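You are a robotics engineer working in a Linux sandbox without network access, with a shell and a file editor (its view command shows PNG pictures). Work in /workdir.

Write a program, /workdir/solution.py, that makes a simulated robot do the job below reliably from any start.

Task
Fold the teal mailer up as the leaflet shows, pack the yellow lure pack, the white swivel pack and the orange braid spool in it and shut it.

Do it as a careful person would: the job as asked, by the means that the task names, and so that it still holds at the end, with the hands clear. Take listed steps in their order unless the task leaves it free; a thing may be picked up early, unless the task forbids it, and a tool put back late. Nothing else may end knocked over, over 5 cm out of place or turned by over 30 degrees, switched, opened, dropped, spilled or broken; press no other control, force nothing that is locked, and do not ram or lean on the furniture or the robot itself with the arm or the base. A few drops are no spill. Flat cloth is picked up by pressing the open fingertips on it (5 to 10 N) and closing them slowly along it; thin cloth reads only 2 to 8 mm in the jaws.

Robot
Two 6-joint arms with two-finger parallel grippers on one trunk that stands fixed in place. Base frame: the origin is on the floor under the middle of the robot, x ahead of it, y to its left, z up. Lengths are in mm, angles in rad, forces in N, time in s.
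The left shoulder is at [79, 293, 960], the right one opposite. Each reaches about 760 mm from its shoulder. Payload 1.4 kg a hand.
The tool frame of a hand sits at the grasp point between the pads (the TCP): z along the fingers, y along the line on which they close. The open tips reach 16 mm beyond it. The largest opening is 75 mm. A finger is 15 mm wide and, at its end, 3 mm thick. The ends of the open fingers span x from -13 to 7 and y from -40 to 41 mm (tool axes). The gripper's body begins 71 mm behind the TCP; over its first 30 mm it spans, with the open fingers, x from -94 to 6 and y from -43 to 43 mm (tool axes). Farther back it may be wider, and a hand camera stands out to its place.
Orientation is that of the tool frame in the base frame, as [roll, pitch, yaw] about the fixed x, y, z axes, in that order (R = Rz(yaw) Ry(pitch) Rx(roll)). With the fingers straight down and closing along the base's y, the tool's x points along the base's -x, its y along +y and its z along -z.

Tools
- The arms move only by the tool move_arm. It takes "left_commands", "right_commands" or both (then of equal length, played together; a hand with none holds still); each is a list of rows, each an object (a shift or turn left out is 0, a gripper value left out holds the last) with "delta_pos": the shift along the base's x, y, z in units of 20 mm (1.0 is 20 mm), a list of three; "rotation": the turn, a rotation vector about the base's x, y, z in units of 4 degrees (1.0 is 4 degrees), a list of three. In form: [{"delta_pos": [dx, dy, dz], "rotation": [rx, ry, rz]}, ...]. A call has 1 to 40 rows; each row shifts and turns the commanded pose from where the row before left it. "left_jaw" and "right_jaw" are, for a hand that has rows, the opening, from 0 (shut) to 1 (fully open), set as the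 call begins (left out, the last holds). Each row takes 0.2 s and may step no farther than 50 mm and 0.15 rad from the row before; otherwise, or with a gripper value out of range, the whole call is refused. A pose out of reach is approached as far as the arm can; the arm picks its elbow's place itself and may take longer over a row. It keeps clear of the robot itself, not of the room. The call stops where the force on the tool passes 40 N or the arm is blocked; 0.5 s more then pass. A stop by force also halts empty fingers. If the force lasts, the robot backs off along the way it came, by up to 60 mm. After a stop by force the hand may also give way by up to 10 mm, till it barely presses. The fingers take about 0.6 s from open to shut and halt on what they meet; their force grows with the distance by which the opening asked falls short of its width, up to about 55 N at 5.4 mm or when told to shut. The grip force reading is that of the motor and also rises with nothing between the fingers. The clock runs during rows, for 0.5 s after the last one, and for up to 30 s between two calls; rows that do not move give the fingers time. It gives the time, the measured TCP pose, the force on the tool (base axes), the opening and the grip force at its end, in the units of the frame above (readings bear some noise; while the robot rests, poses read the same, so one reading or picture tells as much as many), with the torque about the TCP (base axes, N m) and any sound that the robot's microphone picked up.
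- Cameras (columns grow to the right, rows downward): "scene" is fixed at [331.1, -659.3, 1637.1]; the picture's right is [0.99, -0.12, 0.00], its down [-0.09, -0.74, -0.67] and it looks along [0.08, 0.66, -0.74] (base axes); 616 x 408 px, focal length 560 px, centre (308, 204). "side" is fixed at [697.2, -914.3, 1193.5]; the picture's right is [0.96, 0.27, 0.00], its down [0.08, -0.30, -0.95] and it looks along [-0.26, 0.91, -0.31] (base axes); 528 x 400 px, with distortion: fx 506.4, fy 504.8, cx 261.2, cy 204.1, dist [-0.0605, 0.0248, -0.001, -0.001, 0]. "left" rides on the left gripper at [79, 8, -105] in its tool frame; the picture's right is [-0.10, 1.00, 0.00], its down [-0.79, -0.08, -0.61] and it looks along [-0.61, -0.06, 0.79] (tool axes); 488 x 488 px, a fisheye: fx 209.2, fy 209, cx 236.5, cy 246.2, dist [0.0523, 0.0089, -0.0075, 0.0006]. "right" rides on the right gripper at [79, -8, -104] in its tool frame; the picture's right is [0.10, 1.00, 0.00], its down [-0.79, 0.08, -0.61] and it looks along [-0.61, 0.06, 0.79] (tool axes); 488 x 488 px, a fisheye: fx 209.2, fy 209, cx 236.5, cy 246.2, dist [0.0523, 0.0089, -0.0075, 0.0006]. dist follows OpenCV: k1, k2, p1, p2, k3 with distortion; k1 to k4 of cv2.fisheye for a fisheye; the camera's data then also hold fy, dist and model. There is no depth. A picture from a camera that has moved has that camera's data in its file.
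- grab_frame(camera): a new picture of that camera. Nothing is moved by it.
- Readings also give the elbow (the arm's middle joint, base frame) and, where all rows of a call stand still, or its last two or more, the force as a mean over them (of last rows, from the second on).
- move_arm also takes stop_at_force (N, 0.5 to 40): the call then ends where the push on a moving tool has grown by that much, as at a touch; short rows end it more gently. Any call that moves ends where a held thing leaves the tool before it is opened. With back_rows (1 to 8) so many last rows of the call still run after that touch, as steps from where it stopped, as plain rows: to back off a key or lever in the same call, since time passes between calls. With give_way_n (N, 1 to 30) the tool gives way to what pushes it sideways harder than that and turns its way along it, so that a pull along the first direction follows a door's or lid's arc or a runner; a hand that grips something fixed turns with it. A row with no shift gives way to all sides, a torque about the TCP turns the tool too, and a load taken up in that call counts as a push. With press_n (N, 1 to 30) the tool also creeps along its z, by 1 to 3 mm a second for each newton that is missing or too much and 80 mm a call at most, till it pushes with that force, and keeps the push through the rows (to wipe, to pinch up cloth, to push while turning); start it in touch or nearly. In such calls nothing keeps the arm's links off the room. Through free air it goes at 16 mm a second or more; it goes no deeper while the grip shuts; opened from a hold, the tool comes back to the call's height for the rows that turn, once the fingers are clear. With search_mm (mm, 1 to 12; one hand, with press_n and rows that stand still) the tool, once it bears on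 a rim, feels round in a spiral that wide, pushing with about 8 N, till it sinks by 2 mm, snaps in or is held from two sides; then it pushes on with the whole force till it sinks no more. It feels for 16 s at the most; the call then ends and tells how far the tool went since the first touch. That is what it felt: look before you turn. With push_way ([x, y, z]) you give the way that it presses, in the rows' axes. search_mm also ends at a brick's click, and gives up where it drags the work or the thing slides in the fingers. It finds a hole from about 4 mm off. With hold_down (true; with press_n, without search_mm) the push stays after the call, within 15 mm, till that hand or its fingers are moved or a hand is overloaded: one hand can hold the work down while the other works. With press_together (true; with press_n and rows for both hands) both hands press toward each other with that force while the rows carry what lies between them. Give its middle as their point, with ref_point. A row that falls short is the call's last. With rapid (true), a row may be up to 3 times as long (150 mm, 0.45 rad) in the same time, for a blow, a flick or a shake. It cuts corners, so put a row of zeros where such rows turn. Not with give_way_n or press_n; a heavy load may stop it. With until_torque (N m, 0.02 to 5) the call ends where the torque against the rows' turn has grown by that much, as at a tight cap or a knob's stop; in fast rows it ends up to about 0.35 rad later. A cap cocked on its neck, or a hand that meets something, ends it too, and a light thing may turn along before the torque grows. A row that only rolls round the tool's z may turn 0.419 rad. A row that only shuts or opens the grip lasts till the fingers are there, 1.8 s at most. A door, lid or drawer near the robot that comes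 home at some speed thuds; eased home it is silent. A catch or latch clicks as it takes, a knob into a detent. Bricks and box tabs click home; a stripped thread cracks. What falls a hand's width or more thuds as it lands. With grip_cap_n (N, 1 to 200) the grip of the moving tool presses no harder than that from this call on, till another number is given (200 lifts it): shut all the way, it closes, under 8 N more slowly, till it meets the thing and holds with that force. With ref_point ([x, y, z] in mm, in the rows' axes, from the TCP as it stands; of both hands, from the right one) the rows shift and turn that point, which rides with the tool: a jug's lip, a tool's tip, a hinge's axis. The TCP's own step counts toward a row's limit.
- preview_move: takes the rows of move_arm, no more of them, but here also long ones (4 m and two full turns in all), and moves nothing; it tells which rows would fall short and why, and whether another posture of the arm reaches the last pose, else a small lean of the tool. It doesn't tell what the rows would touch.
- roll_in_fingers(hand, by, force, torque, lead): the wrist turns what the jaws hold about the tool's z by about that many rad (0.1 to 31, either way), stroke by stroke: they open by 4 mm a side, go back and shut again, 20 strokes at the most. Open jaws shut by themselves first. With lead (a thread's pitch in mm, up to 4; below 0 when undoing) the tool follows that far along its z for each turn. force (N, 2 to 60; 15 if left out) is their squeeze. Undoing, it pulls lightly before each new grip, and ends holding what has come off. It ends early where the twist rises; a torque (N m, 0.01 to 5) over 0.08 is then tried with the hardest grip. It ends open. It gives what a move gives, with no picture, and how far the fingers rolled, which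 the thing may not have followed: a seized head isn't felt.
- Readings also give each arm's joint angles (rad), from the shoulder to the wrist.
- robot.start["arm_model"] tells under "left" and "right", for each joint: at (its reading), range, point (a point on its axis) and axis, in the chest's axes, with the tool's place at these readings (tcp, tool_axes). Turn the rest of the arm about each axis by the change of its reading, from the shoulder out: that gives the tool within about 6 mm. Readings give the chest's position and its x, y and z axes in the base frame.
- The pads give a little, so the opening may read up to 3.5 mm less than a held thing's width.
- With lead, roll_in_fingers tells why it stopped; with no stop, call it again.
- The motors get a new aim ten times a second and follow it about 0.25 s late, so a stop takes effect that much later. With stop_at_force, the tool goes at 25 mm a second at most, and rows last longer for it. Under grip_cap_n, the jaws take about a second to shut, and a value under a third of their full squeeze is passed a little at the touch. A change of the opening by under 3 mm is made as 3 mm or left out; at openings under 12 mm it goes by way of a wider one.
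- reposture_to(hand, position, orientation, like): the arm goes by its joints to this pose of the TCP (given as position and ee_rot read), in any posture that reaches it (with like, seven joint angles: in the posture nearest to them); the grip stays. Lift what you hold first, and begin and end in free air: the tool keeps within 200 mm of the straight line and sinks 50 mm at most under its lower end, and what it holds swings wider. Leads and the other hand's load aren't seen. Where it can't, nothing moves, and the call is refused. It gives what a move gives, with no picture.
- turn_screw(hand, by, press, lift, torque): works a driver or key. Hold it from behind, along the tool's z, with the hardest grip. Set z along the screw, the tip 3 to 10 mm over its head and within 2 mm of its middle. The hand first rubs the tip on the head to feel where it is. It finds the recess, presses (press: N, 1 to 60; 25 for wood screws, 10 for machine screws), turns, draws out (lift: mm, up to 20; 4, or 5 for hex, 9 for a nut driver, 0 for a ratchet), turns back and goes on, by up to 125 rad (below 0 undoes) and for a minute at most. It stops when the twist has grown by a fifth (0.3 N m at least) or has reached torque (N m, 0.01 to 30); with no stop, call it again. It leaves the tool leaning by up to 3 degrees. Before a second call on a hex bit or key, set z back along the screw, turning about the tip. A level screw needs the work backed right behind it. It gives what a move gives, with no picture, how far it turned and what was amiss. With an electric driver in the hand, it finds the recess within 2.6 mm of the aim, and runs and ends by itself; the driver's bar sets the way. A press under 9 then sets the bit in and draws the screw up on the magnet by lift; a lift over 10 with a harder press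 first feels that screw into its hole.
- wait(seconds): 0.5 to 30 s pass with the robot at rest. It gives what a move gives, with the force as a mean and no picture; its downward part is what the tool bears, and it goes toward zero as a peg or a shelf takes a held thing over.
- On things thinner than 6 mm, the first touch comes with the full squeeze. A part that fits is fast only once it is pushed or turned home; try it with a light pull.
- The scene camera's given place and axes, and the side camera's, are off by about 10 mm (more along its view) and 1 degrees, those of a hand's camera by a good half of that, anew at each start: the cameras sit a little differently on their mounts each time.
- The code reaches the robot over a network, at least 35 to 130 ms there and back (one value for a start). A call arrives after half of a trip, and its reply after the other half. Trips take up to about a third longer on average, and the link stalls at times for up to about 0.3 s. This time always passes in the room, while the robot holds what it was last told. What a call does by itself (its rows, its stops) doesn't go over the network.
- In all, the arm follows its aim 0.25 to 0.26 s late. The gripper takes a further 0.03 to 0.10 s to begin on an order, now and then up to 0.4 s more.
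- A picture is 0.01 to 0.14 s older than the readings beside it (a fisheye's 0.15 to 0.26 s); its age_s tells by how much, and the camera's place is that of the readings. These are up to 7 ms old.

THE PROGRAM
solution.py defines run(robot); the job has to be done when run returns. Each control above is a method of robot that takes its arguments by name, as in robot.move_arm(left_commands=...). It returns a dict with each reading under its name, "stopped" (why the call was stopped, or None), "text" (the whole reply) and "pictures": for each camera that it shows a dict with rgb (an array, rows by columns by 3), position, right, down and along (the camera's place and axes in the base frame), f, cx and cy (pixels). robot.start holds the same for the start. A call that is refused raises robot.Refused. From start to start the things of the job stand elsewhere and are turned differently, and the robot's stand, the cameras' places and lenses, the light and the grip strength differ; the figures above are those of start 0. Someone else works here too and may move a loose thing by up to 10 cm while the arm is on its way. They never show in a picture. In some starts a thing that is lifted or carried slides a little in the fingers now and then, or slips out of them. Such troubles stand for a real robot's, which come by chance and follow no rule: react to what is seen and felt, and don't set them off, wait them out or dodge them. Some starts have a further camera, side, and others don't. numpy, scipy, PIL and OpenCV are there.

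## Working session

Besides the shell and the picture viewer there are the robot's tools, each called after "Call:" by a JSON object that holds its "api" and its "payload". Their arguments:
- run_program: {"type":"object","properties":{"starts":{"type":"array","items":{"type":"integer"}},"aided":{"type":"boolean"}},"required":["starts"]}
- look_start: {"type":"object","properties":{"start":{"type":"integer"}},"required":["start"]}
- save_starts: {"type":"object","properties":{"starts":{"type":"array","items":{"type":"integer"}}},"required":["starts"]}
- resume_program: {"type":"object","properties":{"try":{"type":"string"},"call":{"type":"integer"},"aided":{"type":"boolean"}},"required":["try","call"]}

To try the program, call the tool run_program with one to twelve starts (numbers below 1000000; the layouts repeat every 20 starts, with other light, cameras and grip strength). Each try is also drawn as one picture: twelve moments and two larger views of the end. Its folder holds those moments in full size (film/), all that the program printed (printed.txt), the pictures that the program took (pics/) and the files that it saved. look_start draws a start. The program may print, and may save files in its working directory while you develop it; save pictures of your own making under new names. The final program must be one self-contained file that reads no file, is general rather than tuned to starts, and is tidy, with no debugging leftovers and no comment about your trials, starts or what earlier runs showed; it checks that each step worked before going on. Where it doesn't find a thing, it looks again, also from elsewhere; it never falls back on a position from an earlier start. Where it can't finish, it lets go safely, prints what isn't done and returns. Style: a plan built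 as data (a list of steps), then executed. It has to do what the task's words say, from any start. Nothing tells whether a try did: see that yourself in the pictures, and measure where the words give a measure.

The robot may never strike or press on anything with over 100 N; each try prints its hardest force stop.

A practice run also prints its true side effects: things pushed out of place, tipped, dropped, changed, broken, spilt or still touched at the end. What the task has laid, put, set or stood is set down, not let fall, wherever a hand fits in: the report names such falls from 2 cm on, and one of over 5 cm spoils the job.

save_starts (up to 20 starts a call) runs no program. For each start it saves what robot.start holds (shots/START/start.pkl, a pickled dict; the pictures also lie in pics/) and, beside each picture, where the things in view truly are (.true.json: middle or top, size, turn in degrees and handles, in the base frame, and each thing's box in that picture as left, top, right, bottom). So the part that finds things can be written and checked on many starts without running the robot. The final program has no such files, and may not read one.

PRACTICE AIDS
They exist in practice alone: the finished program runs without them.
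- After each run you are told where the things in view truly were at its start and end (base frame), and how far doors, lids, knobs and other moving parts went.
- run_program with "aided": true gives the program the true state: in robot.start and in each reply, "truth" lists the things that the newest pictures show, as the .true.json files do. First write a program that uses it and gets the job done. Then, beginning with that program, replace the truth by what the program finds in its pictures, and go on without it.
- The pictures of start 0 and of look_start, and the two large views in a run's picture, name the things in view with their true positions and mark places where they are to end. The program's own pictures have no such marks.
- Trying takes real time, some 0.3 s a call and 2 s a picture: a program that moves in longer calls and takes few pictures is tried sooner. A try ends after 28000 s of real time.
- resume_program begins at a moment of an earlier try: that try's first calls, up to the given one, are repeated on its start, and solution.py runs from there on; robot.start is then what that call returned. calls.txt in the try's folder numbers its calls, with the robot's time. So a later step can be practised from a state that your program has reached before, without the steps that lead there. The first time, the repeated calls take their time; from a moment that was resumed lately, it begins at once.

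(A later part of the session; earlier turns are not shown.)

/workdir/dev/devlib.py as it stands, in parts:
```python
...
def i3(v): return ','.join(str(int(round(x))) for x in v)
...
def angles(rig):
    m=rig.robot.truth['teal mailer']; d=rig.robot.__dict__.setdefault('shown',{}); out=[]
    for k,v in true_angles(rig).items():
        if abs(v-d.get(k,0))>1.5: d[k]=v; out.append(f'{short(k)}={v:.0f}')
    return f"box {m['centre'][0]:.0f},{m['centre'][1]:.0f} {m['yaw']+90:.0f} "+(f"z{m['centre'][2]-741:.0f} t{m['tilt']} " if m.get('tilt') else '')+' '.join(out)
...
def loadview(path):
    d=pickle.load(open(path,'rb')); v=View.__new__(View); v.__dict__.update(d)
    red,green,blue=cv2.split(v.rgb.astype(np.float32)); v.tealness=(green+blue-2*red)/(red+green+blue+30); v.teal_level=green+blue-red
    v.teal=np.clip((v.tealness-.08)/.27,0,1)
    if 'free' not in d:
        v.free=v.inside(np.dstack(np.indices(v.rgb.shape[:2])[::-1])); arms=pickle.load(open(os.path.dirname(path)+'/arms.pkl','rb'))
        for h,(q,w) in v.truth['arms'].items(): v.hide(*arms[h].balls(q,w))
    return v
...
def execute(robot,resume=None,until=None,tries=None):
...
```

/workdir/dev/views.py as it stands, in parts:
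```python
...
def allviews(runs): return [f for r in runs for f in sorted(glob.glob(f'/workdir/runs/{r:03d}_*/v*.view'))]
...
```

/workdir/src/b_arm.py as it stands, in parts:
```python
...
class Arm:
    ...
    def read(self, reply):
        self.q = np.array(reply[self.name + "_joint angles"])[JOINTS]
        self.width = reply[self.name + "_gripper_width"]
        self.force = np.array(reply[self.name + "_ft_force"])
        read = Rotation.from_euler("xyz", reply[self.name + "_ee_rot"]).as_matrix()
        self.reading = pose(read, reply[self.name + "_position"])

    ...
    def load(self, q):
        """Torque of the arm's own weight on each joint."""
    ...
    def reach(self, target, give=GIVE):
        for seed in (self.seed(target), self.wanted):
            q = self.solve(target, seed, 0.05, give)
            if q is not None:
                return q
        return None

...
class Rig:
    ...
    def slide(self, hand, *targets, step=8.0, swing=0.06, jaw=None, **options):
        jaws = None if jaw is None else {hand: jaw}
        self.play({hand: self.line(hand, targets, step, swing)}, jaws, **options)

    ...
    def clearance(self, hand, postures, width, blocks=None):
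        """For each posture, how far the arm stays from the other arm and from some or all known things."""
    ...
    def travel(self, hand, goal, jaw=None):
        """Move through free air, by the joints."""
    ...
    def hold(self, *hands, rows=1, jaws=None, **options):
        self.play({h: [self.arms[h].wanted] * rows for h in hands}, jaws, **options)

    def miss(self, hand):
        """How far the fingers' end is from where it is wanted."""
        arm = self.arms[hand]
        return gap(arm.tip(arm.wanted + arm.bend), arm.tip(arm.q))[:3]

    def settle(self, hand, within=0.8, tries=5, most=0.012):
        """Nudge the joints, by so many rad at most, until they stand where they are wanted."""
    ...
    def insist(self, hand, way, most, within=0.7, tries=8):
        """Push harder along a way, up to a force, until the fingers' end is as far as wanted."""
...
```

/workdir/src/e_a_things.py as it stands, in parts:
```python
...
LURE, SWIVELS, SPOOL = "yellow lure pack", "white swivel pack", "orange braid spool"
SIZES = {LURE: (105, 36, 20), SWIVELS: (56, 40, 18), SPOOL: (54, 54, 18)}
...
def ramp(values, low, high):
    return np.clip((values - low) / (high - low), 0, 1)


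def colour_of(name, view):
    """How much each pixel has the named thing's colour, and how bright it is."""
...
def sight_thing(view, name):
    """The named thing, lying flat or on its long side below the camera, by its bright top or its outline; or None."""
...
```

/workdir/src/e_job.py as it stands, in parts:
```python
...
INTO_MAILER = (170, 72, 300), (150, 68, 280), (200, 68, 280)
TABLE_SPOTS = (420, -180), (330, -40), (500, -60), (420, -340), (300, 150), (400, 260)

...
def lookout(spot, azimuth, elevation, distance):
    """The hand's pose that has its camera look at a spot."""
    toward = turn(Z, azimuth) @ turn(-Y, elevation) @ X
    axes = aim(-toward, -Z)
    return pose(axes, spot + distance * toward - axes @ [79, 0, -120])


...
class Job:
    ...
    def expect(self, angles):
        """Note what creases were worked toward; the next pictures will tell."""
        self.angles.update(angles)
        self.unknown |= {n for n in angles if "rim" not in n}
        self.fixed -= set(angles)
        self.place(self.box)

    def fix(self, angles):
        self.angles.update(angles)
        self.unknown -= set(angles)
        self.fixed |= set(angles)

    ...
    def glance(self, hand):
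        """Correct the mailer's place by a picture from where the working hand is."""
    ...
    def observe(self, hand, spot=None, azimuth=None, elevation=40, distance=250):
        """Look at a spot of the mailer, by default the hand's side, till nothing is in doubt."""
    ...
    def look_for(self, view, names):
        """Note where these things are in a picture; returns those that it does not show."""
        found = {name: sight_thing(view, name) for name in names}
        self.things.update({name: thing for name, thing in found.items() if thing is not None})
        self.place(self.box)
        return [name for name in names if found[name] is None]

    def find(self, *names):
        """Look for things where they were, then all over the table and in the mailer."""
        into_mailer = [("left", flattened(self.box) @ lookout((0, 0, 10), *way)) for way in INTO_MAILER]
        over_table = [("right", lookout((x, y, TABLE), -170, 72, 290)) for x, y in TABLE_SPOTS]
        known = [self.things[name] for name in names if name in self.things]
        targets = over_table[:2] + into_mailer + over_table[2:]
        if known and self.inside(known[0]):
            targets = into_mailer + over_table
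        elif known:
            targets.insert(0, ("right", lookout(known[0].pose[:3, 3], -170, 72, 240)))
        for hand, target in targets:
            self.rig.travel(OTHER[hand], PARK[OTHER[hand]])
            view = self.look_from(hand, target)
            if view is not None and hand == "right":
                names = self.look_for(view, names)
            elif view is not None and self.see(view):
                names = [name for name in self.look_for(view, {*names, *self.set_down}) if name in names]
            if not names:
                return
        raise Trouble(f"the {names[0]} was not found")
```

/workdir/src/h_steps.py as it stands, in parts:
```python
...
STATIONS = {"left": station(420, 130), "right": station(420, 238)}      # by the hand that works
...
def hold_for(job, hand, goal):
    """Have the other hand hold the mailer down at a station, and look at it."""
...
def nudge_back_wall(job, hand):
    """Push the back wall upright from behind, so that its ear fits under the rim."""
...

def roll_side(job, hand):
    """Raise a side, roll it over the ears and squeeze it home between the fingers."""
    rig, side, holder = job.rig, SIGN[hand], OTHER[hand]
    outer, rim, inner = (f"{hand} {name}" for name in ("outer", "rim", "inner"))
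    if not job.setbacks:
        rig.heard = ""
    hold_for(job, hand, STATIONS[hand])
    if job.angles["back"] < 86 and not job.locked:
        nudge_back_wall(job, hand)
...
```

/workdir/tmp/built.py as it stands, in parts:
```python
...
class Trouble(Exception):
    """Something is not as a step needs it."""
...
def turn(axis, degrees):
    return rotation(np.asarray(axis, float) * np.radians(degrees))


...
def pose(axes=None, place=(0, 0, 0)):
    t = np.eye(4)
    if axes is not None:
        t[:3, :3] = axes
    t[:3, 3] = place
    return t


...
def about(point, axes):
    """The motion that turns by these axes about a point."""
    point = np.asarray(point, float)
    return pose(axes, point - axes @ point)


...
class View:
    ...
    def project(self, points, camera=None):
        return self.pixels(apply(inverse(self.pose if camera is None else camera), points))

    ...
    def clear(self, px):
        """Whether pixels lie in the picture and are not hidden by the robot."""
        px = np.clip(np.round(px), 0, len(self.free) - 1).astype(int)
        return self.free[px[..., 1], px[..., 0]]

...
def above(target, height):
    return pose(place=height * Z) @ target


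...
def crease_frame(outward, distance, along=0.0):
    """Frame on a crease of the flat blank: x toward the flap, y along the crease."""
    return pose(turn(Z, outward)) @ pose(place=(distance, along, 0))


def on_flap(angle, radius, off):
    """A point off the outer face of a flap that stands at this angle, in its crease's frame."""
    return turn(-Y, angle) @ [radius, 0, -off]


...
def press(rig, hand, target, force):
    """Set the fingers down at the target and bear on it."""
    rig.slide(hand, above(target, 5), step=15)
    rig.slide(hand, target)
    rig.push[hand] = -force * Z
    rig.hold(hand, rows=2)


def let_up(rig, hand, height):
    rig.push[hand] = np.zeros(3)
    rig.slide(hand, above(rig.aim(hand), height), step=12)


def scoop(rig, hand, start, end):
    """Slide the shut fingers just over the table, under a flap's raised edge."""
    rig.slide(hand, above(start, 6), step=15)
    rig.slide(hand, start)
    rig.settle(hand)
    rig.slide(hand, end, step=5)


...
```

View /workdir/tmp/a.png

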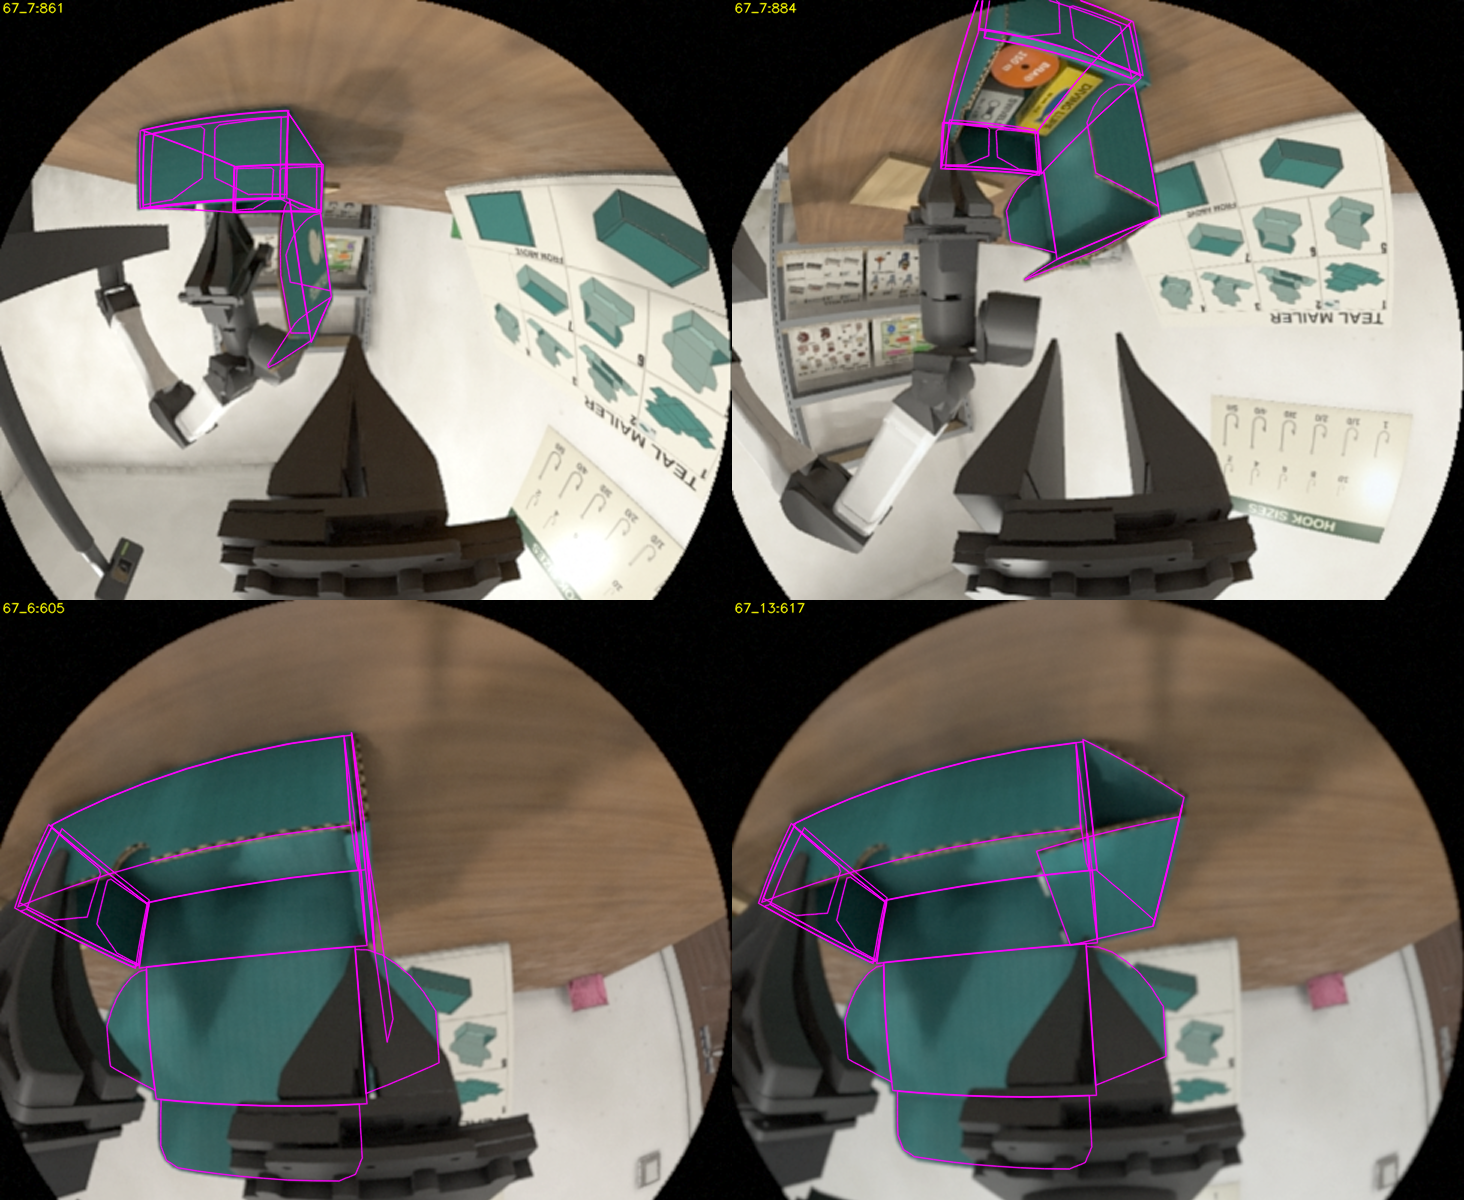

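```bash
cd /workdir; cat src/e_a_things.py; cat tmp/v7.py; python tmp/v7.py 67_11:110/w 67_11:672/w 67_11:747/o 67_11:750/o; cat runs/067_start11/printed.txt | grep -v STOP | cut -c1-300
```

```text
from d_calib import *
# ---------------------------------------------------------------- the things to pack

LURE, SWIVELS, SPOOL = "yellow lure pack", "white swivel pack", "orange braid spool"
SIZES = {LURE: (105, 36, 20), SWIVELS: (56, 40, 18), SPOOL: (54, 54, 18)}
Thing = namedtuple("Thing", "pose size")
WORK_AREA = (200, -520), (630, 520)


def ramp(values, low, high):
    return np.clip((values - low) / (high - low), 0, 1)


def colour_of(name, view):
    """How much each pixel has the named thing's colour, and how bright it is."""
    red, green, blue = cv2.split(view.rgb.astype(np.float32))
    total, least, most = red + green + blue + 30, np.minimum(red, blue), np.maximum(red, green)
    if name == LURE:
        return ramp((np.minimum(red, green) - blue) / total, 0.12, 0.22) * (green > 0.62 * red) * (red > 0.9 * green), most
    if name == SWIVELS:
        return ramp(least / (most + 10), 0.6, 0.78) * ramp(most, 60, 100), most
    return ramp((red - green) / total, 0.125, 0.2), most


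def without_print(image):
    return cv2.morphologyEx(np.float32(image), cv2.MORPH_CLOSE, cv2.getStructuringElement(cv2.MORPH_ELLIPSE, (7, 7)))


def shape_of(size, top_only=False):
    length, width, height = np.divide(size, 2)
    outline = [(length, width), (-length, width), (-length, -width), (length, -width)]
    if length == width:
        outline = [1.005 * length * heading(a)[:2] for a in range(0, 360, 15)]
    heights = (height - 0.01 if top_only else -height, height)
    return Shape({"body": Slab(outline, heights=heights)}, cut_sides=False, spacing=4.0, bleed=0.0)


def corners_of(thing):
    return apply(thing.pose, shape_of(thing.size).points)


def sight_thing(view, name):
    """The named thing, lying flat or on its long side below the camera, by its bright top or its outline; or None."""
    colour, brightness = colour_of(name, view)
    length, width, height = SIZES[name]
    cell, level = 2.0, TABLE + 25

    def from_above(image):
        top, seen = view.from_above(np.float32(image), *WORK_AREA, level, cell)
        return top * seen

    count, labels, stats, middles = cv2.connectedComponentsWithStats(np.uint8(from_above(without_print(colour) * view.free) > 0.6))
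    aside = np.linalg.norm(WORK_AREA[0] + middles * cell - view.pose[:2, 3], axis=1) / (view.pose[2, 3] - level)
    areas = stats[:, cv2.CC_STAT_AREA] * cell**2 / (length * width)
    found = []
    for label in [i for i in range(1, count) if 0.3 < areas[i] < 3.5 and aside[i] < 1.7]:
        bright = np.percentile(from_above(brightness)[labels == label], 85)
        image = without_print(colour * ramp(brightness / bright, 0.4, 0.9))
        top = np.uint8((labels == label) & (from_above(image) > 0.6))
        middle, sides, yaw = cv2.minAreaRect(cv2.findNonZero(top if top.any() else np.uint8(labels == label)))
        yaw += 90 * (sides[0] < sides[1])
        ways = [((length, width, height), True, 0.1)]
        if length != width:
            ways += [((length, height, width), True, 0.0), ((length, width, height), False, -0.1)]
        for size, top_only, bonus in ways:
            place = pose(turn(Z, yaw), [*(WORK_AREA[0] + np.multiply(middle, cell)), level - size[2] / 2])
            spread = 12, 12, 12, 0.02, 0.02, 0.25 if length != width else 0.001
            shape = shape_of(size, top_only)
            fit = shape.fit(view, image if top_only else without_print(colour), place, {}, spread, {})
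            score = fit.count / len(shape.points) * (1 if top_only else 2) + bonus
            if fit.share > 0.7 and score > 0.6 and -12 < fit.pose[2, 3] - size[2] / 2 - TABLE < 32:
                found.append((score, Thing(fit.pose, size)))
    return max(found, key=lambda f: f[0])[1] if found else None


def sight_held(view, name, thing):
    """Where a thing is between the fingers, in which it may have slid or tipped; its x lies along the pads."""
    image = without_print(colour_of(name, view)[0])
    fit = shape_of(thing.size).fit(view, image, thing.pose, {}, (8, 1, 4, 0.02, 0.12, 0.02), {}, (16, 8, 4, 2))
    return fit.pose if fit.share > 0.55 else thing.pose
import sys,time; sys.path.insert(0,'/workdir/dev')
from views import *
def draw(v,th,im,s,col=(255,0,255)):
    if th is None: return
    sh=shape_of(th.size); idx,_=sh.borders(v,th.pose,{})
    for p in (v.project(apply(th.pose,sh.points[idx]))+.5)*s-.5: cv2.circle(im,tuple(np.round(p).astype(int)),1,col,-1)
if __name__=='__main__':
  ims=[]
  for a in sys.argv[1:]:
    a,k=a.split('/'); n=[n for n in SIZES if n[0]==k][0]; v=loadview(byid(a)); m=v.truth['all'][n]; c=np.round(v.project(m['centre'])).astype(int); s=3
    th=sight_thing(v,n); im=cv2.resize(v.rgb,None,fx=s,fy=s,interpolation=cv2.INTER_CUBIC); mp=cv2.resize(np.uint8(np.dstack([colour_of(n,v)[0]*255]*3)),None,fx=s,fy=s); draw(v,th,im,s); draw(v,th,mp,s)
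    x,y=np.clip(c-50,0,388)*s; ims+= [label(im[y:y+100*s,x:x+100*s].copy(),a),mp[y:y+100*s,x:x+100*s]]
  sheet(ims,cols=4)
[363.4 120.6 741.4] 25.37 {'left': (16, 0.88, 1.87), 'right': (16, 1.19, 2.09)}
110 look_for whi  MISSED
0:114   | 1:171   | 2:195  f17 | 3:218  t13 | 4:283  b96 l-11 lbe-42 rbe-42 | 5:334  f84 b91 | 6:377  f88 b86 lfe85 | 7:394  lbe76 | 8:430  rfe81 | 9:447  rbe77 | SOUND 507 click, click
SOUND 579 click, click
11:601  lfe90 lbe90 lo90 lr93 li86 | 12:668   | 672 look_for whi pick_up:36 MISSED
13:718   | Trouble trying to pack the orange braid spool: the orange braid spool is not between the fingers.
747 look_for ora pack:175 MISSED
750 look_for ora pack:175 MISSED
14:796   | 15:796   | 16:828  t61 | 17:854  rw94 | 18:901  l-5 lw97 | 19:934  b91 l35 | 20:989  l91 t88 | 964 s
```

View /workdir/tmp/a.png

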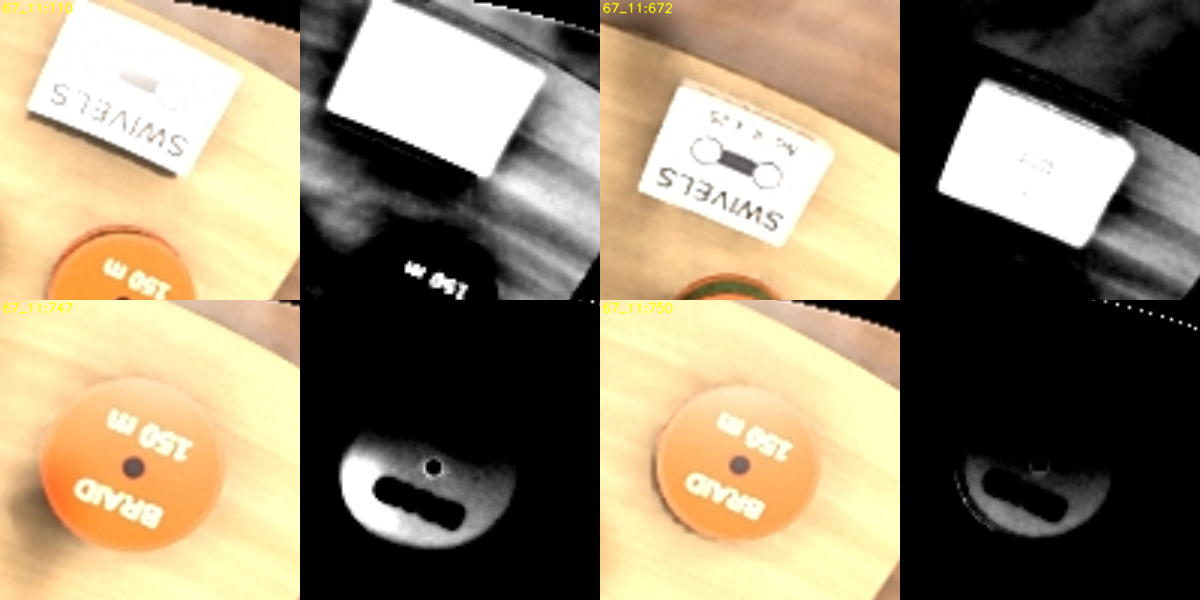

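```bash
cd /workdir; cat dev/views.py; echo ----; cat tmp/v8.py; echo ----; cat tmp/v9.py; echo ---; cat tmp/v6.py; ls shots | tr '\n' ' '; cat src/a_geom.py | sed -n 85,167p
```

```text
from devlib import *
def allviews(runs): return [f for r in runs for f in sorted(glob.glob(f'/workdir/runs/{r:03d}_*/v*.view'))]
def tag(f): return f.split('/')[-2][:3]+':'+f.split('/')[-1][1:5]
def byid(s): r,n=s.split(':'); r,_,st=r.partition('_'); return glob.glob(f'/workdir/runs/{int(r):03d}_start{st or chr(42)}/v{int(n):04d}.view')[0]
def overlay(v,box,ang,s=1,col=(255,0,255),gamma=.75):
    im=cv2.resize((255*(v.rgb/255.)**gamma).astype(np.uint8),None,fx=s,fy=s,interpolation=cv2.INTER_CUBIC)
    if box is not None:
      for n,P in panel_poses(ang).items():
        o=np.array(PANELS[n][0]); o=np.vstack([np.linspace(a,b,8) for a,b in zip(o,np.roll(o,-1,0))])
        px=(v.project(apply(box@P,np.c_[o,np.zeros(len(o))]))+.5)*s-.5
        cv2.polylines(im,[np.round(px*4).astype(np.int32)],True,col,1,cv2.LINE_AA,2)
    return im
def sheet(ims,out='/workdir/tmp/a.png',cols=3):
    h=max(i.shape[0] for i in ims); w=max(i.shape[1] for i in ims); rows=-(-len(ims)//cols); W=np.zeros((rows*h,min(cols,len(ims))*w,3),np.uint8)
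    for k,i in enumerate(ims): W[k//cols*h:k//cols*h+i.shape[0],k%cols*w:k%cols*w+i.shape[1]]=i
    cv2.imwrite(out,W[...,::-1])
def label(im,t): cv2.putText(im,t,(2,12),0,.42,(255,255,0),1,cv2.LINE_AA); return im
if __name__=='__main__':
    if ':' not in sys.argv[1]:
        for f in allviews(map(int,sys.argv[1:])):
            v=loadview(f); t=v.truth; print(tag(f),v.name[0],t.get('tag'),t.get('where',[''])[-2:],end=' | ')
    else:
        s=float(os.environ.get('S',1)); ims=[]
        for a in sys.argv[1:]:
            v=loadview(byid(a)); im=overlay(v,v.truth['box'] if os.environ.get('O') else None,v.truth['angles'],s)
            k=os.environ.get('K','0,0,488,380'); k=[int(int(x)*s) for x in k.split(',')]
            ims.append(label(np.ascontiguousarray(im[k[1]:k[3],k[0]:k[2]]),a))
        sheet(ims,cols=int(os.environ.get('C',3)))
----
import sys; sys.path.insert(0,'/workdir/dev')
from views import *
v=loadview(byid(sys.argv[1])); t=v.truth; box,ang=t['prior']
if len(sys.argv)>3: ang={**ang,**eval(sys.argv[3])}
fit,m=sight_mailer(v,flattened(box),ang,t['unknown'],t['fixed'])
name=sys.argv[2]; ch=np.arange(*CREASE_RANGES[name.split()[-1]],6)
print(ch); print(MAILER.scan(v,v.teal,fit.pose,{**fit.angles,**{k:ang[k] for k in t['unknown']}},creases_of(name),ch), m,{k:round(fit.angles[k]) for k in t['unknown']})
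----
import sys,time; sys.path.insert(0,'/workdir/dev')
from views import *
import c_shape
res=[]
of=Shape.fit
def fit(s,*a,**k):
    r=of(s,*a,**k); res.append(f"{r.share:.2f}/{r.count/len(s.points):.2f}/z{r.pose[2,3]-TABLE:.0f}"); return r
Shape.fit=fit
for a in sys.argv[1:]:
    a,k=a.split('/'); n=[n for n in SIZES if n[0]==k][0]; v=loadview(byid(a)); res.clear(); th=sight_thing(v,n); print(a,res,th and (th.size,i3(th.pose[:3,3]-v.truth['all'][n]['centre'])))
---
import sys,time; sys.path.insert(0,'/workdir/dev')
from views import *
for f in allviews(map(int,sys.argv[1:])):
    v=loadview(f); t=v.truth; out=[]
    for n in SIZES:
        m=t['all'].get(n)
        if m is None: continue
        px=v.project(m['centre']); vis=v.clear(px) and np.linalg.norm(np.subtract(m['centre'],v.pose[:3,3]))<330
        s=sight_thing(v,n)
        if s is None:
            if vis: out.append(n[:3]+' MISS')
            continue
        e=s.pose[:3,3]-m['centre']; out.append(f"{n[:3]} {i3(e)} {wrap(2*(yaw_of(s.pose)-m['yaw']))/2 if n!=SPOOL else 0:.0f}"+(' SIDE' if s.size!=SIZES[n] else '')+('' if vis else '*'))
    if out: print(tag(f),' | '.join(out))
0 1 10 11 12 13 14 15 16 17 18 19 2 3 4 5 6 7 8 9 

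def aim(along, camera_side):
    """Tool axes with the fingers along one way and the camera toward another."""
    z = unit(along)
    x = unit(np.asarray(camera_side, float) - z * np.dot(camera_side, z))
    return np.c_[x, np.cross(z, x), z]


def heading(degrees):
    return turn(Z, degrees)[:, 0]


def yaw_of(t):
    return np.degrees(np.arctan2(t[1, 0], t[0, 0]))


def wrap(degrees):
    return (degrees + 180) % 360 - 180


# ---------------------------------------------------------------- pictures

class View:
    """A hand camera's picture with its fisheye lens and the place that it was taken from."""

    def __init__(self, data):
        self.rgb = np.asarray(data["rgb"])
        self.focal = np.array([data["f"], data["fy"]])
        self.centre = np.array([data["cx"], data["cy"]]) - 0.5
        self.dist = np.asarray(data["dist"], float)
        u, _, v = np.linalg.svd(np.c_[data["right"], data["down"], data["along"]])
        self.pose = pose(u @ v, data["position"])
        self.tip = self.joints = None
        colour = self.rgb.astype(np.float32)
        red, green, blue = cv2.split(colour)
        self.tealness = (green + blue - 2 * red) / (red + green + blue + 30)
        self.teal_level = green + blue - red
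        self.teal = np.clip((self.tealness - 0.08) / 0.27, 0, 1)
        self.free = self.inside(np.dstack(np.indices(self.rgb.shape[:2])[::-1]))

    def pixels(self, points):
        """Pixels of points given in the camera's own frame."""
        x, y, z = np.moveaxis(np.asarray(points, float), -1, 0)
        k = self.dist
        r = np.hypot(x, y) + 1e-9
        t = np.minimum(np.arctan2(r, z), 1.75)
        s = t * (1 + t**2 * (k[0] + t**2 * (k[1] + t**2 * (k[2] + t**2 * k[3])))) / r
        return np.stack([x * s, y * s], -1) * self.focal + self.centre

    def project(self, points, camera=None):
        return self.pixels(apply(inverse(self.pose if camera is None else camera), points))

    def inside(self, px, margin=3):
        h, w = self.rgb.shape[:2]
        ok = (px >= margin).all(-1) & (px[..., 0] < w - 1 - margin) & (px[..., 1] < h - 1 - margin)
        return ok & (np.linalg.norm(px - self.centre, axis=-1) < 1.16 * self.focal[0] - margin)

    def clear(self, px):
        """Whether pixels lie in the picture and are not hidden by the robot."""
        px = np.clip(np.round(px), 0, len(self.free) - 1).astype(int)
        return self.free[px[..., 1], px[..., 0]]

    def hide(self, centres, radii):
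        """Note the pixels that these balls cover."""
        local = apply(inverse(self.pose), centres)
        far = np.linalg.norm(local, axis=1)
        covered = np.zeros(self.free.shape, np.uint8)
        for i in np.nonzero((far > radii + 30) & (local[:, 2] > 0))[0]:
            size = 1.1 * self.focal[0] * np.arcsin(radii[i] / far[i]) + 4
            cv2.circle(covered, np.round(self.pixels(local[i])).astype(int), int(size), 1, -1)
        self.free &= covered == 0

    def from_above(self, image, low, high, height, cell):
        """The image laid onto a level plane, and where that plane is in view."""
        xs, ys = (np.arange(a, b, cell) for a, b in zip(low, high))
        grid = np.dstack([*np.meshgrid(xs, ys), np.full((len(ys), len(xs)), height)])
        px = self.project(grid).astype(np.float32)
        return cv2.remap(image, px[..., 0], px[..., 1], cv2.INTER_LINEAR), self.inside(px)


def sample(image, px):
    return map_coordinates(image, [px[..., 1], px[..., 0]], order=1, mode="nearest")
```

```bash
cd /workdir; python - <<'E'
import re
p='src/e_a_things.py'; s=open(p).read()
s=s.replace('''def colour_of(name, view):
    """How much each pixel has the named thing's colour, and how bright it is."""
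    red, green, blue = cv2.split(view.rgb.astype(np.float32))
    total, least, most = red + green + blue + 30, np.minimum(red, blue), np.maximum(red, green)
    if name == LURE:
        return ramp((np.minimum(red, green) - blue) / total, 0.12, 0.22) * (green > 0.62 * red) * (red > 0.9 * green), most
    if name == SWIVELS:
        return ramp(least / (most + 10), 0.6, 0.78) * ramp(most, 60, 100), most
    return ramp((red - green) / total, 0.125, 0.2), most
''','''def colour_of(name, view, strict=0.0):
    """How much each pixel has the named thing's colour, judged more or less strictly, and how bright it is."""
    red, green, blue = cv2.split(view.rgb.astype(np.float32))
    total, least, most = red + green + blue + 30, np.minimum(red, blue), np.maximum(red, green)
    if name == LURE:
        yellow = (np.minimum(red, green) - blue) / total * (green > 0.62 * red) * (red > 0.9 * green)
        return ramp(yellow - 0.05 * strict, 0.12, 0.22), most
    if name == SWIVELS:
        return ramp(least / (most + 10) - 0.15 * strict, 0.6, 0.78) * ramp(most, 60, 100), most
    return ramp((red - green) / total * 1.8 ** -strict, 0.125, 0.2), most
''')
s=s.replace('''def sight_thing(view, name):
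    """The named thing, lying flat or on its long side below the camera, by its bright top or its outline; or None."""
    colour, brightness = colour_of(name, view)
''','''def sight_thing(view, name):
    """The named thing, whose colour glare may have washed out; or None."""
    return next(filter(None, (sight_by_colour(view, name, strict) for strict in (0, 1, -1, -1.6))), None)


def sight_by_colour(view, name, strict):
    """The named thing, lying flat or on its long side below the camera, by its bright top or its outline; or None."""
    colour, brightness = colour_of(name, view, strict)
''')
open(p,'w').write(s)
E
cat > tmp/v6.py <<'E'
import sys,time; sys.path.insert(0,'/workdir/dev')
from views import *
from e_a_things import sight_by_colour
for f in allviews(map(int,sys.argv[1:])):
    v=loadview(f); t=v.truth; out=[]
    if 'all' not in t: continue
    if not (t['tag'].startswith(('pick','pack','tidy')) or t['tag']==''): continue
    for n in SIZES:
        m=t['all'].get(n)
        if m is None or m['centre'][2]>775: continue
        px=v.project(m['centre']); vis=v.clear(px) and np.linalg.norm(np.subtract(m['centre'],v.pose[:3,3]))<330 and np.linalg.norm((m['centre']-v.pose[:3,3])[:2])<.9*(v.pose[2,3]-760)
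        r=[]
        for k in (0,1,-1,-1.6):
            s=sight_by_colour(v,n,k)
            if s is None: r.append('-'); continue
            e=s.pose[:3,3]-m['centre']; r.append(('BAD ' if np.linalg.norm(e)>25 else '')+f"{i3(e)}"+('S' if s.size!=SIZES[n] else ''))
        if (r[0]=='-' and (vis or any(x!='-' for x in r))) or 'BAD' in ''.join(r): out.append(n[:3]+('' if vis else '*')+' '+' '.join(r))
    if out: print(f.split('/')[-2][1:].replace('start','')+':'+f[-9:-5].lstrip('0'),t['tag'],v.name[0],' | '.join(out))
E
time python tmp/v6.py 66 67
```

```text
66_0:656 pack:179 l ora* -7,4,-3 - -11,15,9 BAD -13,18,13
66_0:674 pack:182 l ora* -8,5,-3 - -12,15,8 BAD -14,19,13
66_0:678 pick_up:36 r yel* - - - -18,9,9 | whi -8,1,3 -7,1,-1 BAD 65,281,-15 BAD 66,281,1
66_0:684 pick_up:45 r yel* - - -20,11,8 -20,10,9 | whi -9,2,2 -8,2,-1 BAD 64,282,-15 BAD 66,285,-1
66_0:690 pick_up:45 r yel* - - - -19,10,9 | whi -9,1,3 -8,2,-1 BAD 64,283,-15 BAD 67,285,-18
66_0:696 pick_up:45 r yel* - - - -20,10,9 | whi -9,2,2 -8,2,-1 BAD 64,283,-15 BAD 66,285,-18
66_0:702 pick_up:45 r yel* - - -19,12,9 -19,11,9 | whi -9,2,2 -8,2,-1 BAD 64,282,-14 BAD 67,286,-1
66_0:742 pack:179 l ora* -7,5,-3 - -11,15,9 BAD -13,19,13
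66_1:647 pick_up:44 r ora* - - -5,-10,3 -
66_1:686 pack:179 l ora* -5,-3,-1 BAD 1,-23,-19 -7,6,9 -
66_2:666 pick_up:36 r whi -3,-6,5 -2,-6,0 BAD 88,285,-16 BAD 88,283,-16
66_2:713 pick_up:36 r yel* - 7,4,-11 -1,2,6 -1,1,7
67_10:689 pick_up:36 r whi 1,2,1 3,2,-4 BAD 98,293,-11 BAD 100,295,2
67_10:736 pick_up:36 r whi* - - BAD -1,23,-11 -
67_11:110  r yel 5,-6,4 BAD 16,-7,-20 2,-6,9 1,-6,10 | whi - 5,-5,1 - -
67_11:113  r ora - - 7,-5,-2 -
67_11:610 pick_up:36 r ora - - 6,-5,1 -
67_11:613 pick_up:44 r whi* - 7,-6,2 - -
67_11:672 pick_up:36 r whi - 5,-5,2 BAD 111,275,-11 -
67_11:747 pack:175 r yel* - - -3,2,11 -2,2,10 | ora - - 8,-4,-4 -
67_11:750 pack:175 r ora - - 7,-4,1 -
67_11:753 pack:175 r whi - 9,-5,-3 - -
67_7:693 pick_up:36 r yel* BAD -22,11,6 - - BAD -22,8,8 | whi -15,-1,3 -12,0,-3 BAD 72,286,-9 BAD 78,295,-1
67_7:740 pick_up:36 r whi* BAD -16,25,-12 - BAD -17,24,-10 -
67_9:728 pick_up:36 r whi -8,4,2 -6,4,-6 BAD 95,276,-12 -
67_9:775 pick_up:36 r whi* BAD -12,23,-11 - - -
real	1m25.144s
user	1m10.163s
sys	0m17.153s
```

```bash
cd /workdir; python - <<'E'
p='src/e_a_things.py'; s=open(p).read()
a=s.index('def colour_of'); b=s.index('def without_print')
s=s[:a]+'''def colour_of(name, view, glare=False):
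    """How much each pixel has the named thing's colour, which glare makes paler, and how bright it is."""
    red, green, blue = cv2.split(view.rgb.astype(np.float32))
    total, least, most = red + green + blue + 30, np.minimum(red, blue), np.maximum(red, green)
    if name == LURE:
        yellow = (np.minimum(red, green) - blue) / total * (green > 0.62 * red) * (red > 0.9 * green)
        return ramp(yellow + 0.05 * glare, 0.12, 0.22), most
    if name == SWIVELS:
        return ramp(least / (most + 10) - 0.15 * glare, 0.6, 0.78) * ramp(most, 60, 100), most
    return ramp((red - green) / total * (1 + 0.8 * glare), 0.125, 0.2), most


'''+s[b:]
a=s.index('def sight_thing'); b=s.index('    length, width, height = SIZES[name]')
s=s[:a]+'''def sight_thing(view, name, glare):
    """The named thing, lying flat or on its long side below the camera, by its bright top or its outline; or None."""
    colour, brightness = colour_of(name, view, glare)
'''+s[b:]
open(p,'w').write(s)
p='src/e_job.py'; s=open(p).read()
s=s.replace("found = {name: sight_thing(view, name) for name in names}","found = {name: sight_thing(view, name, False) or sight_thing(view, name, True) for name in names}")
s=s.replace('''        over_table = [("right", lookout((x, y, TABLE), -170, 72, 290)) for x, y in TABLE_SPOTS]
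''','''        over_table = [("right", lookout((x, y, TABLE), *way, 290)) for way in OVER_TABLE for x, y in TABLE_SPOTS]
''')
s=s.replace('''            targets.insert(0, ("right", lookout(known[0].pose[:3, 3], -170, 72, 240)))
''','''            targets = [("right", lookout(known[0].pose[:3, 3], *way, 240)) for way in OVER_TABLE] + targets
''')
s=s.replace('''TABLE_SPOTS =''','''OVER_TABLE = (-170, 72), (160, 55)
TABLE_SPOTS =''')
open(p,'w').write(s)
E
sed -i 's/sight_thing(v,n)/(sight_thing(v,n,False) or sight_thing(v,n,True))/' tmp/v7.py tmp/v9.py
cat > tmp/r1.py <<'E'
import sys; sys.path.insert(0,'/workdir/dev')
from devlib import *
job,n,truth,i=pickle.load(open('/workdir/runs/067_start11/ck_668.pkl','rb'))
rig=job.rig
for way in ((-170,72),(160,55),(-140,55),(180,50)):
    out=[]
    for (x,y),d in [(s,290) for s in TABLE_SPOTS]+[((x,y),240) for x in (300,400,500) for y in (-120,-280)]:
        q=rig.arms['right'].reach(lookout((x,y,TABLE),*way,d))
        out.append('-' if q is None else f"{rig.clearance('right',[q],75)[0]:.0f}")
    print(way,out)
E
python tmp/r1.py
```

```text
(-170, 72) ['106', '21', '31', '106', '-', '-', '83', '83', '58', '109', '10', '10']
(160, 55) ['113', '47', '2', '113', '-', '-', '26', '25', '89', '97', '48', '74']
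(-140, 55) ['138', '76', '54', '146', '-23', '-18', '36', '37', '113', '118', '64', '65']
(180, 50) ['79', '49', '45', '79', '-4', '-', '10', '10', '68', '68', '54', '112']
```

```bash
cd /workdir; sed -i 's/OVER_TABLE = (-170, 72), (160, 55)/OVER_TABLE = (-170, 72), (-140, 55)/' src/e_job.py; python - <<'E'
p='src/h_steps.py'; s=open(p).read()
a=s.index('def roll_side')
s=s[:a]+'''def astride(job, hand, x, z, lean, slant, width, swing=0):
    """The hand with its inner fingertip x outside its side's crease and z over it."""
    side = SIGN[hand]
    axes = turn(Z, side * swing) @ turn(Y, lean)
    return job.box @ crease_frame(side * 90, SIDE) @ pose(
        axes @ turn(-side * X, slant) @ aim(-Z, side * Y), [x, 0, z] + axes[:, 0] * width / 2)


def push_side(job, hand, angle, radius, centre, force, lean, slant, width, swing=0):
    """Bring the inner fingertip to an angle about a centre, pushing on round it."""
    x, _, z = on_flap(angle, radius, 0) + centre
    job.rig.push[hand] = job.box[:3, :3] @ turn(Z, SIGN[hand] * 90) @ turn(-Y, angle) @ Z * force
    job.rig.slide(hand, astride(job, hand, x, z, lean, slant, width, swing), step=6, jaw=width)


def raise_side(job, hand):
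    """Get a finger under a flat side, the other hand tipping the mailer, and stand it up."""
    rig, holder = job.rig, OTHER[hand]
    rig.travel(hand, astride(job, hand, 150, 45, 52, 0, 0, 15), 0)
    job.glance(hand)
    grip = rig.aim(holder)
    rig.push[holder] = np.zeros(3)
    rig.slide(holder, above(about(grip[:3, 3], turn(SIGN[hand] * job.box[:3, 0], 3.5)) @ grip, 9))
    scoop(rig, hand, *(astride(job, hand, x, 4, 52, 0, 0, 15) for x in (135, 106)))
    rig.slide(holder, grip)
    rig.push[holder] = -12 * Z
    rig.hold(holder, rows=2)
    rig.log('under', hands=[hand])
    job.expect({f"{hand} outer": 90, f"{hand} rim": 12, f"{hand} inner": 11})
    for angle, slant, width, swing in ((15, 0, 0, 15), (35, 5, 0, 10), (55, 12, 0, 5), (70, 18, 30, 0),
                                       (85, 22, 58, 0), (100, 27, 58, 0)):
        push_side(job, hand, angle, 101, (0, 0, 0), 1.2, 53, slant, width, swing)
    job.fix({f"{hand} front ear": 90, f"{hand} back ear": 90})
    job.unknown.remove(f"{hand} inner")
    job.glance(hand)
    if job.angles[f"{hand} outer"] < 65:
        job.expect({f"{hand} outer": 0, f"{hand} inner": 0})
        raise Trouble(f"the {hand} side did not come up")


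def squeeze_side(job, hand):
    """Press the inner wall against the outer one and stroke it down till its tabs click."""
    rig = job.rig
    rig.push[hand] = -0.5 * Z
    for width in (42, 30, 20):
        rig.hold(hand, rows=2, jaws={hand: width})
        rig.slide(hand, astride(job, hand, 2 - width, 18, 0, 35, width), step=4)
    for _ in range(3):
        rig.hold(hand, rows=2, jaws={hand: 14})
        rig.slide(hand, astride(job, hand, -12, 18, 0, 35, 14), step=4)
        rig.log(14, hands=[hand])
        rig.hold(hand, rows=6, jaws={hand: 7}, grip_cap_n=7)
        rig.log('shut', rig.robot.last[hand + '_grasp_force'], hands=[hand])
        rig.push[hand] = -9 * Z
        rig.slide(hand, astride(job, hand, -7, 8, 0, 35, 9), step=2)
        rig.log('drag', rig.robot.last[hand + '_grasp_force'], hands=[hand])
        rig.push[hand] = np.zeros(3)
        rig.hold(hand, rows=2)
        if "click" in rig.heard:
            break
    rig.hold(hand, rows=2, jaws={hand: 30}, grip_cap_n=200)
    rig.log('open', hands=[hand])
    let_up(rig, hand, 72)


def press_rim(job, hand):
    rig = job.rig
    top = pose(turn(-Y, 35) @ aim(-Z, -X), (0, SIGN[hand] * (SIDE - 3), WALL + 5))
    rig.hold(hand, rows=3, jaws={hand: 0})
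    rig.slide(hand, above(job.box @ top, 20))
    job.glance(hand)
    if job.angles[f"{hand} outer"] > 80:
        rig.slide(hand, above(job.box @ top, 6))
        rig.settle(hand)
        press(rig, hand, job.box @ top, 5)
        if rig.miss(hand)[2] > -7:
            rig.push[hand] = -18 * Z
            rig.hold(hand, rows=3)
        rig.log('rim', hands=[hand])
        let_up(rig, hand, 25)
    rig.slide(hand, pose(place=job.box[:3, :3] @ (-20, SIGN[hand] * 70, 30)) @ rig.aim(hand), step=20)


def roll_side(job, hand):
    """Roll a side over its ears, one finger on the inner wall and one outside, and lock it."""
    rig, (outer, rim, inner) = job.rig, (f"{hand} {name}" for name in ("outer", "rim", "inner"))
    if not job.setbacks:
        rig.heard = ""
    hold_for(job, hand, STATIONS[hand])
    if job.angles["back"] < 86 and job.angles[outer] < 30 and not job.locked:
        nudge_back_wall(job, hand)
    rolled, hinge = job.angles[rim] + job.angles[inner], (-3, 0, WALL)
    marks = [mark for mark in ((127, 50), (147, 42), (162, 35), (177, 26)) if mark[0] > min(rolled + 50, 160)]
    if rolled < 45 or job.angles[outer] < 25:
        raise_side(job, hand)
    else:
        x, _, z = on_flap(marks[0][0], 44, 0) + hinge
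        rig.travel(hand, astride(job, hand, x + 95, z + 10, marks[0][1], 35, 58), 58)
        job.glance(hand)
    job.expect({outer: 90, rim: 90, inner: 90})
    for angle, lean in marks:
        push_side(job, hand, angle, 44, hinge, 1.8, lean, 35, 58)
    rig.log('over', hands=[hand])
    rig.push[hand] = -2.5 * Z
    rig.slide(hand, *(astride(job, hand, -48, z, lean, 35, 54) for z, lean in ((48, 17), (36, 9), (26, 3), (18, 0))),
              step=5, jaw=54)
    if rig.insist(hand, -Z, 8, within=1.5) > 8:
        let_up(rig, hand, 60)
        raise Trouble(f"the {hand} inner wall does not go down")
    rig.log('down', hands=[hand])
    squeeze_side(job, hand)
    press_rim(job, hand)
    job.expect({outer: 90, rim: 90, inner: 90})
    job.observe(hand)
    if "click" in rig.heard and job.angles[outer] > 80 and job.angles[rim] + job.angles[inner] > 100:
        job.locked.add(hand)
        job.fix({outer: 90, rim: 91, inner: 88, "front": 89, "back": 88})
'''
open(p,'w').write(s)
E
cat > solution.py <<'E'
import sys; sys.path.insert(0,'/workdir/dev')
from devlib import *
import h_steps
def run(robot):
    sq=h_steps.squeeze_side; first=[1]
    def fake(job,hand):
        if first:
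            first.pop(); rig=job.rig
            for width in (42, 30, 20):
                rig.hold(hand, rows=2, jaws={hand: width})
                rig.slide(hand, astride(job, hand, 2 - width, 18, 0, 35, width), step=4)
            rig.hold(hand,rows=2,jaws={hand:30}); let_up(rig,hand,72)
        else: sq(job,hand)
    h_steps.squeeze_side=fake
    execute(robot,resume=(67,546),until='left side',tries=3)
E
ls runs/067_*/ck_546.pkl
```

```text
runs/067_start13/ck_546.pkl
```

Call:
{"api": "resume_program", "payload": {"try": "067_start13", "call": 546, "aided": true}}

```text
start 13: the program ran to its end; ended at 1017 s after 119 calls; force stops 0; side effects: order front is still touched; picture: runs/068_start13/film.png
truly, at the start (base frame, mm): teal mailer middle [367.0, 193.0, 741.0], turned -112.0 degrees; yellow lure pack middle [489.0, -179.0, 762.0], turned -85.0 degrees; teal mailer inside top [371.0, 192.0, 743.0], turned -112.0 degrees; white swivel pack middle [351.0, -202.0, 761.0], turned -85.0 degrees; orange braid spool middle [420.0, -166.0, 761.0], turned -85.0 degrees; teal mailer back wall middle [444.0, 162.0, 741.0], turned to -0.0 degrees (shut 90.0, open 0.0); teal mailer front wall middle [291.0, 225.0, 741.0], turned to 0.0 degrees (shut 90.0, open 0.0); teal mailer right outer wall middle [320.0, 80.0, 741.0], turned to -0.0 degrees (shut 90.0, open 0.0); teal mailer right back ear middle [399.0, 57.0, 741.0], turned to 0.0 degrees (shut 90.0, open 0.0); teal mailer right front ear middle [248.0, 120.0, 741.0], turned to -0.0 degrees (shut 90.0, open 0.0); teal mailer right wall top middle [308.0, 50.0, 741.0], turned to 0.0 degrees (shut 90.0, open 0.0); teal mailer left outer wall middle [414.0, 307.0, 741.0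], turned to -0.0 degrees (shut 90.0, open 0.0); teal mailer left back ear middle [486.0, 267.0, 741.0], turned to 0.0 degrees (shut 90.0, open 0.0); order board middle [422.0, -186.0, 746.0], turned -85.0 degrees; teal mailer left front ear middle [335.0, 330.0, 741.0], turned to -0.0 degrees (shut 90.0, open 0.0); teal mailer lid middle [519.0, 131.0, 741.0], turned to -0.0 degrees (shut 90.0, open 0.0)
truly, at the end (base frame, mm): teal mailer middle [434.0, 120.0, 742.0], turned -91.0 degrees; yellow lure pack middle [489.0, -179.0, 762.0], turned -85.0 degrees; teal mailer inside top [438.0, 120.0, 743.0], turned -91.0 degrees; white swivel pack middle [351.0, -202.0, 761.0], turned -85.0 degrees; orange braid spool middle [420.0, -166.0, 761.0], turned -85.0 degrees; teal mailer right front ear middle [402.0, 30.0, 770.0], turned to 89.5 degrees (shut 90.0, open 0.0); teal mailer right wall top middle [432.0, 30.0, 800.0], turned to 85.8 degrees (shut 90.0, open 0.0); teal mailer right inner wall middle [432.0, 34.0, 772.0], turned to 93.5 degrees (shut 90.0, open 0.0); teal mailer front wall middle [379.0, 121.0, 770.0], turned to 89.0 degrees (shut 90.0, open 0.0); teal mailer right outer wall middle [432.0, 27.0, 771.0], turned to 89.5 degrees (shut 90.0, open 0.0); teal mailer right back ear middle [463.0, 30.0, 770.0], turned to 89.5 degrees (shut 90.0, open 0.0); teal mailer back wall middle [488.0, 119.0, 771.0], turned to 89.3 degrees (shut 90.0, open 0.0); teal mailer left lid wing middle [500.0, 222.0, 852.0], turned to 0.1 degrees (shut 90.0, open 0.0); teal mailer right lid wing middle [497.0, 16.0, 852.0], turned to 0.1 degrees (shut 90.0, open 0.0); teal mailer left wall top middle [435.0, 210.0, 800.0], turned to 88.4 degrees (shut 90.0, open 0.0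); teal mailer lid middle [499.0, 119.0, 852.0], turned to -11.1 degrees (shut 90.0, open 0.0)
truly, parts that move: teal mailer back wall turns from 90 (shut) to 0 (open) degrees: -0 at the start, -0 to 159.7 on the way, 89.3 at the end; teal mailer front wall turns from 90 (shut) to 0 (open) degrees: 0 at the start, 0 to 141.2 on the way, 89 at the end; teal mailer right outer wall turns from 90 (shut) to 0 (open) degrees: -0 at the start, -0 to 90.4 on the way, 89.5 at the end; teal mailer right back ear turns from 90 (shut) to 0 (open) degrees: 0 at the start, -74.3 to 134.6 on the way, 89.5 at the end; teal mailer right front ear turns from 90 (shut) to 0 (open) degrees: -0 at the start, -13.2 to 137.7 on the way, 89.5 at the end; teal mailer right wall top turns from 90 (shut) to 0 (open) degrees: 0 at the start, -0.1 to 98.7 on the way, 85.8 at the end; teal mailer left outer wall turns from 90 (shut) to 0 (open) degrees: -0 at the start, -0.1 to 90.4 on the way, 89.5 at the end; teal mailer left back ear turns from 90 (shut) to 0 (open) degrees: 0 at the start, -74.3 to 132.2 on the way, 89.5 at the end
STOP 599 roll_side:411 stopped in row 2 (left hand): the held thing left the tool; the commanded pose is now the 
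Not yet done: roll the left side over its ears.
SOUND 647 click, click
11:665  lfe90 lbe90 lo90 lr88 li91 | 138 s
```

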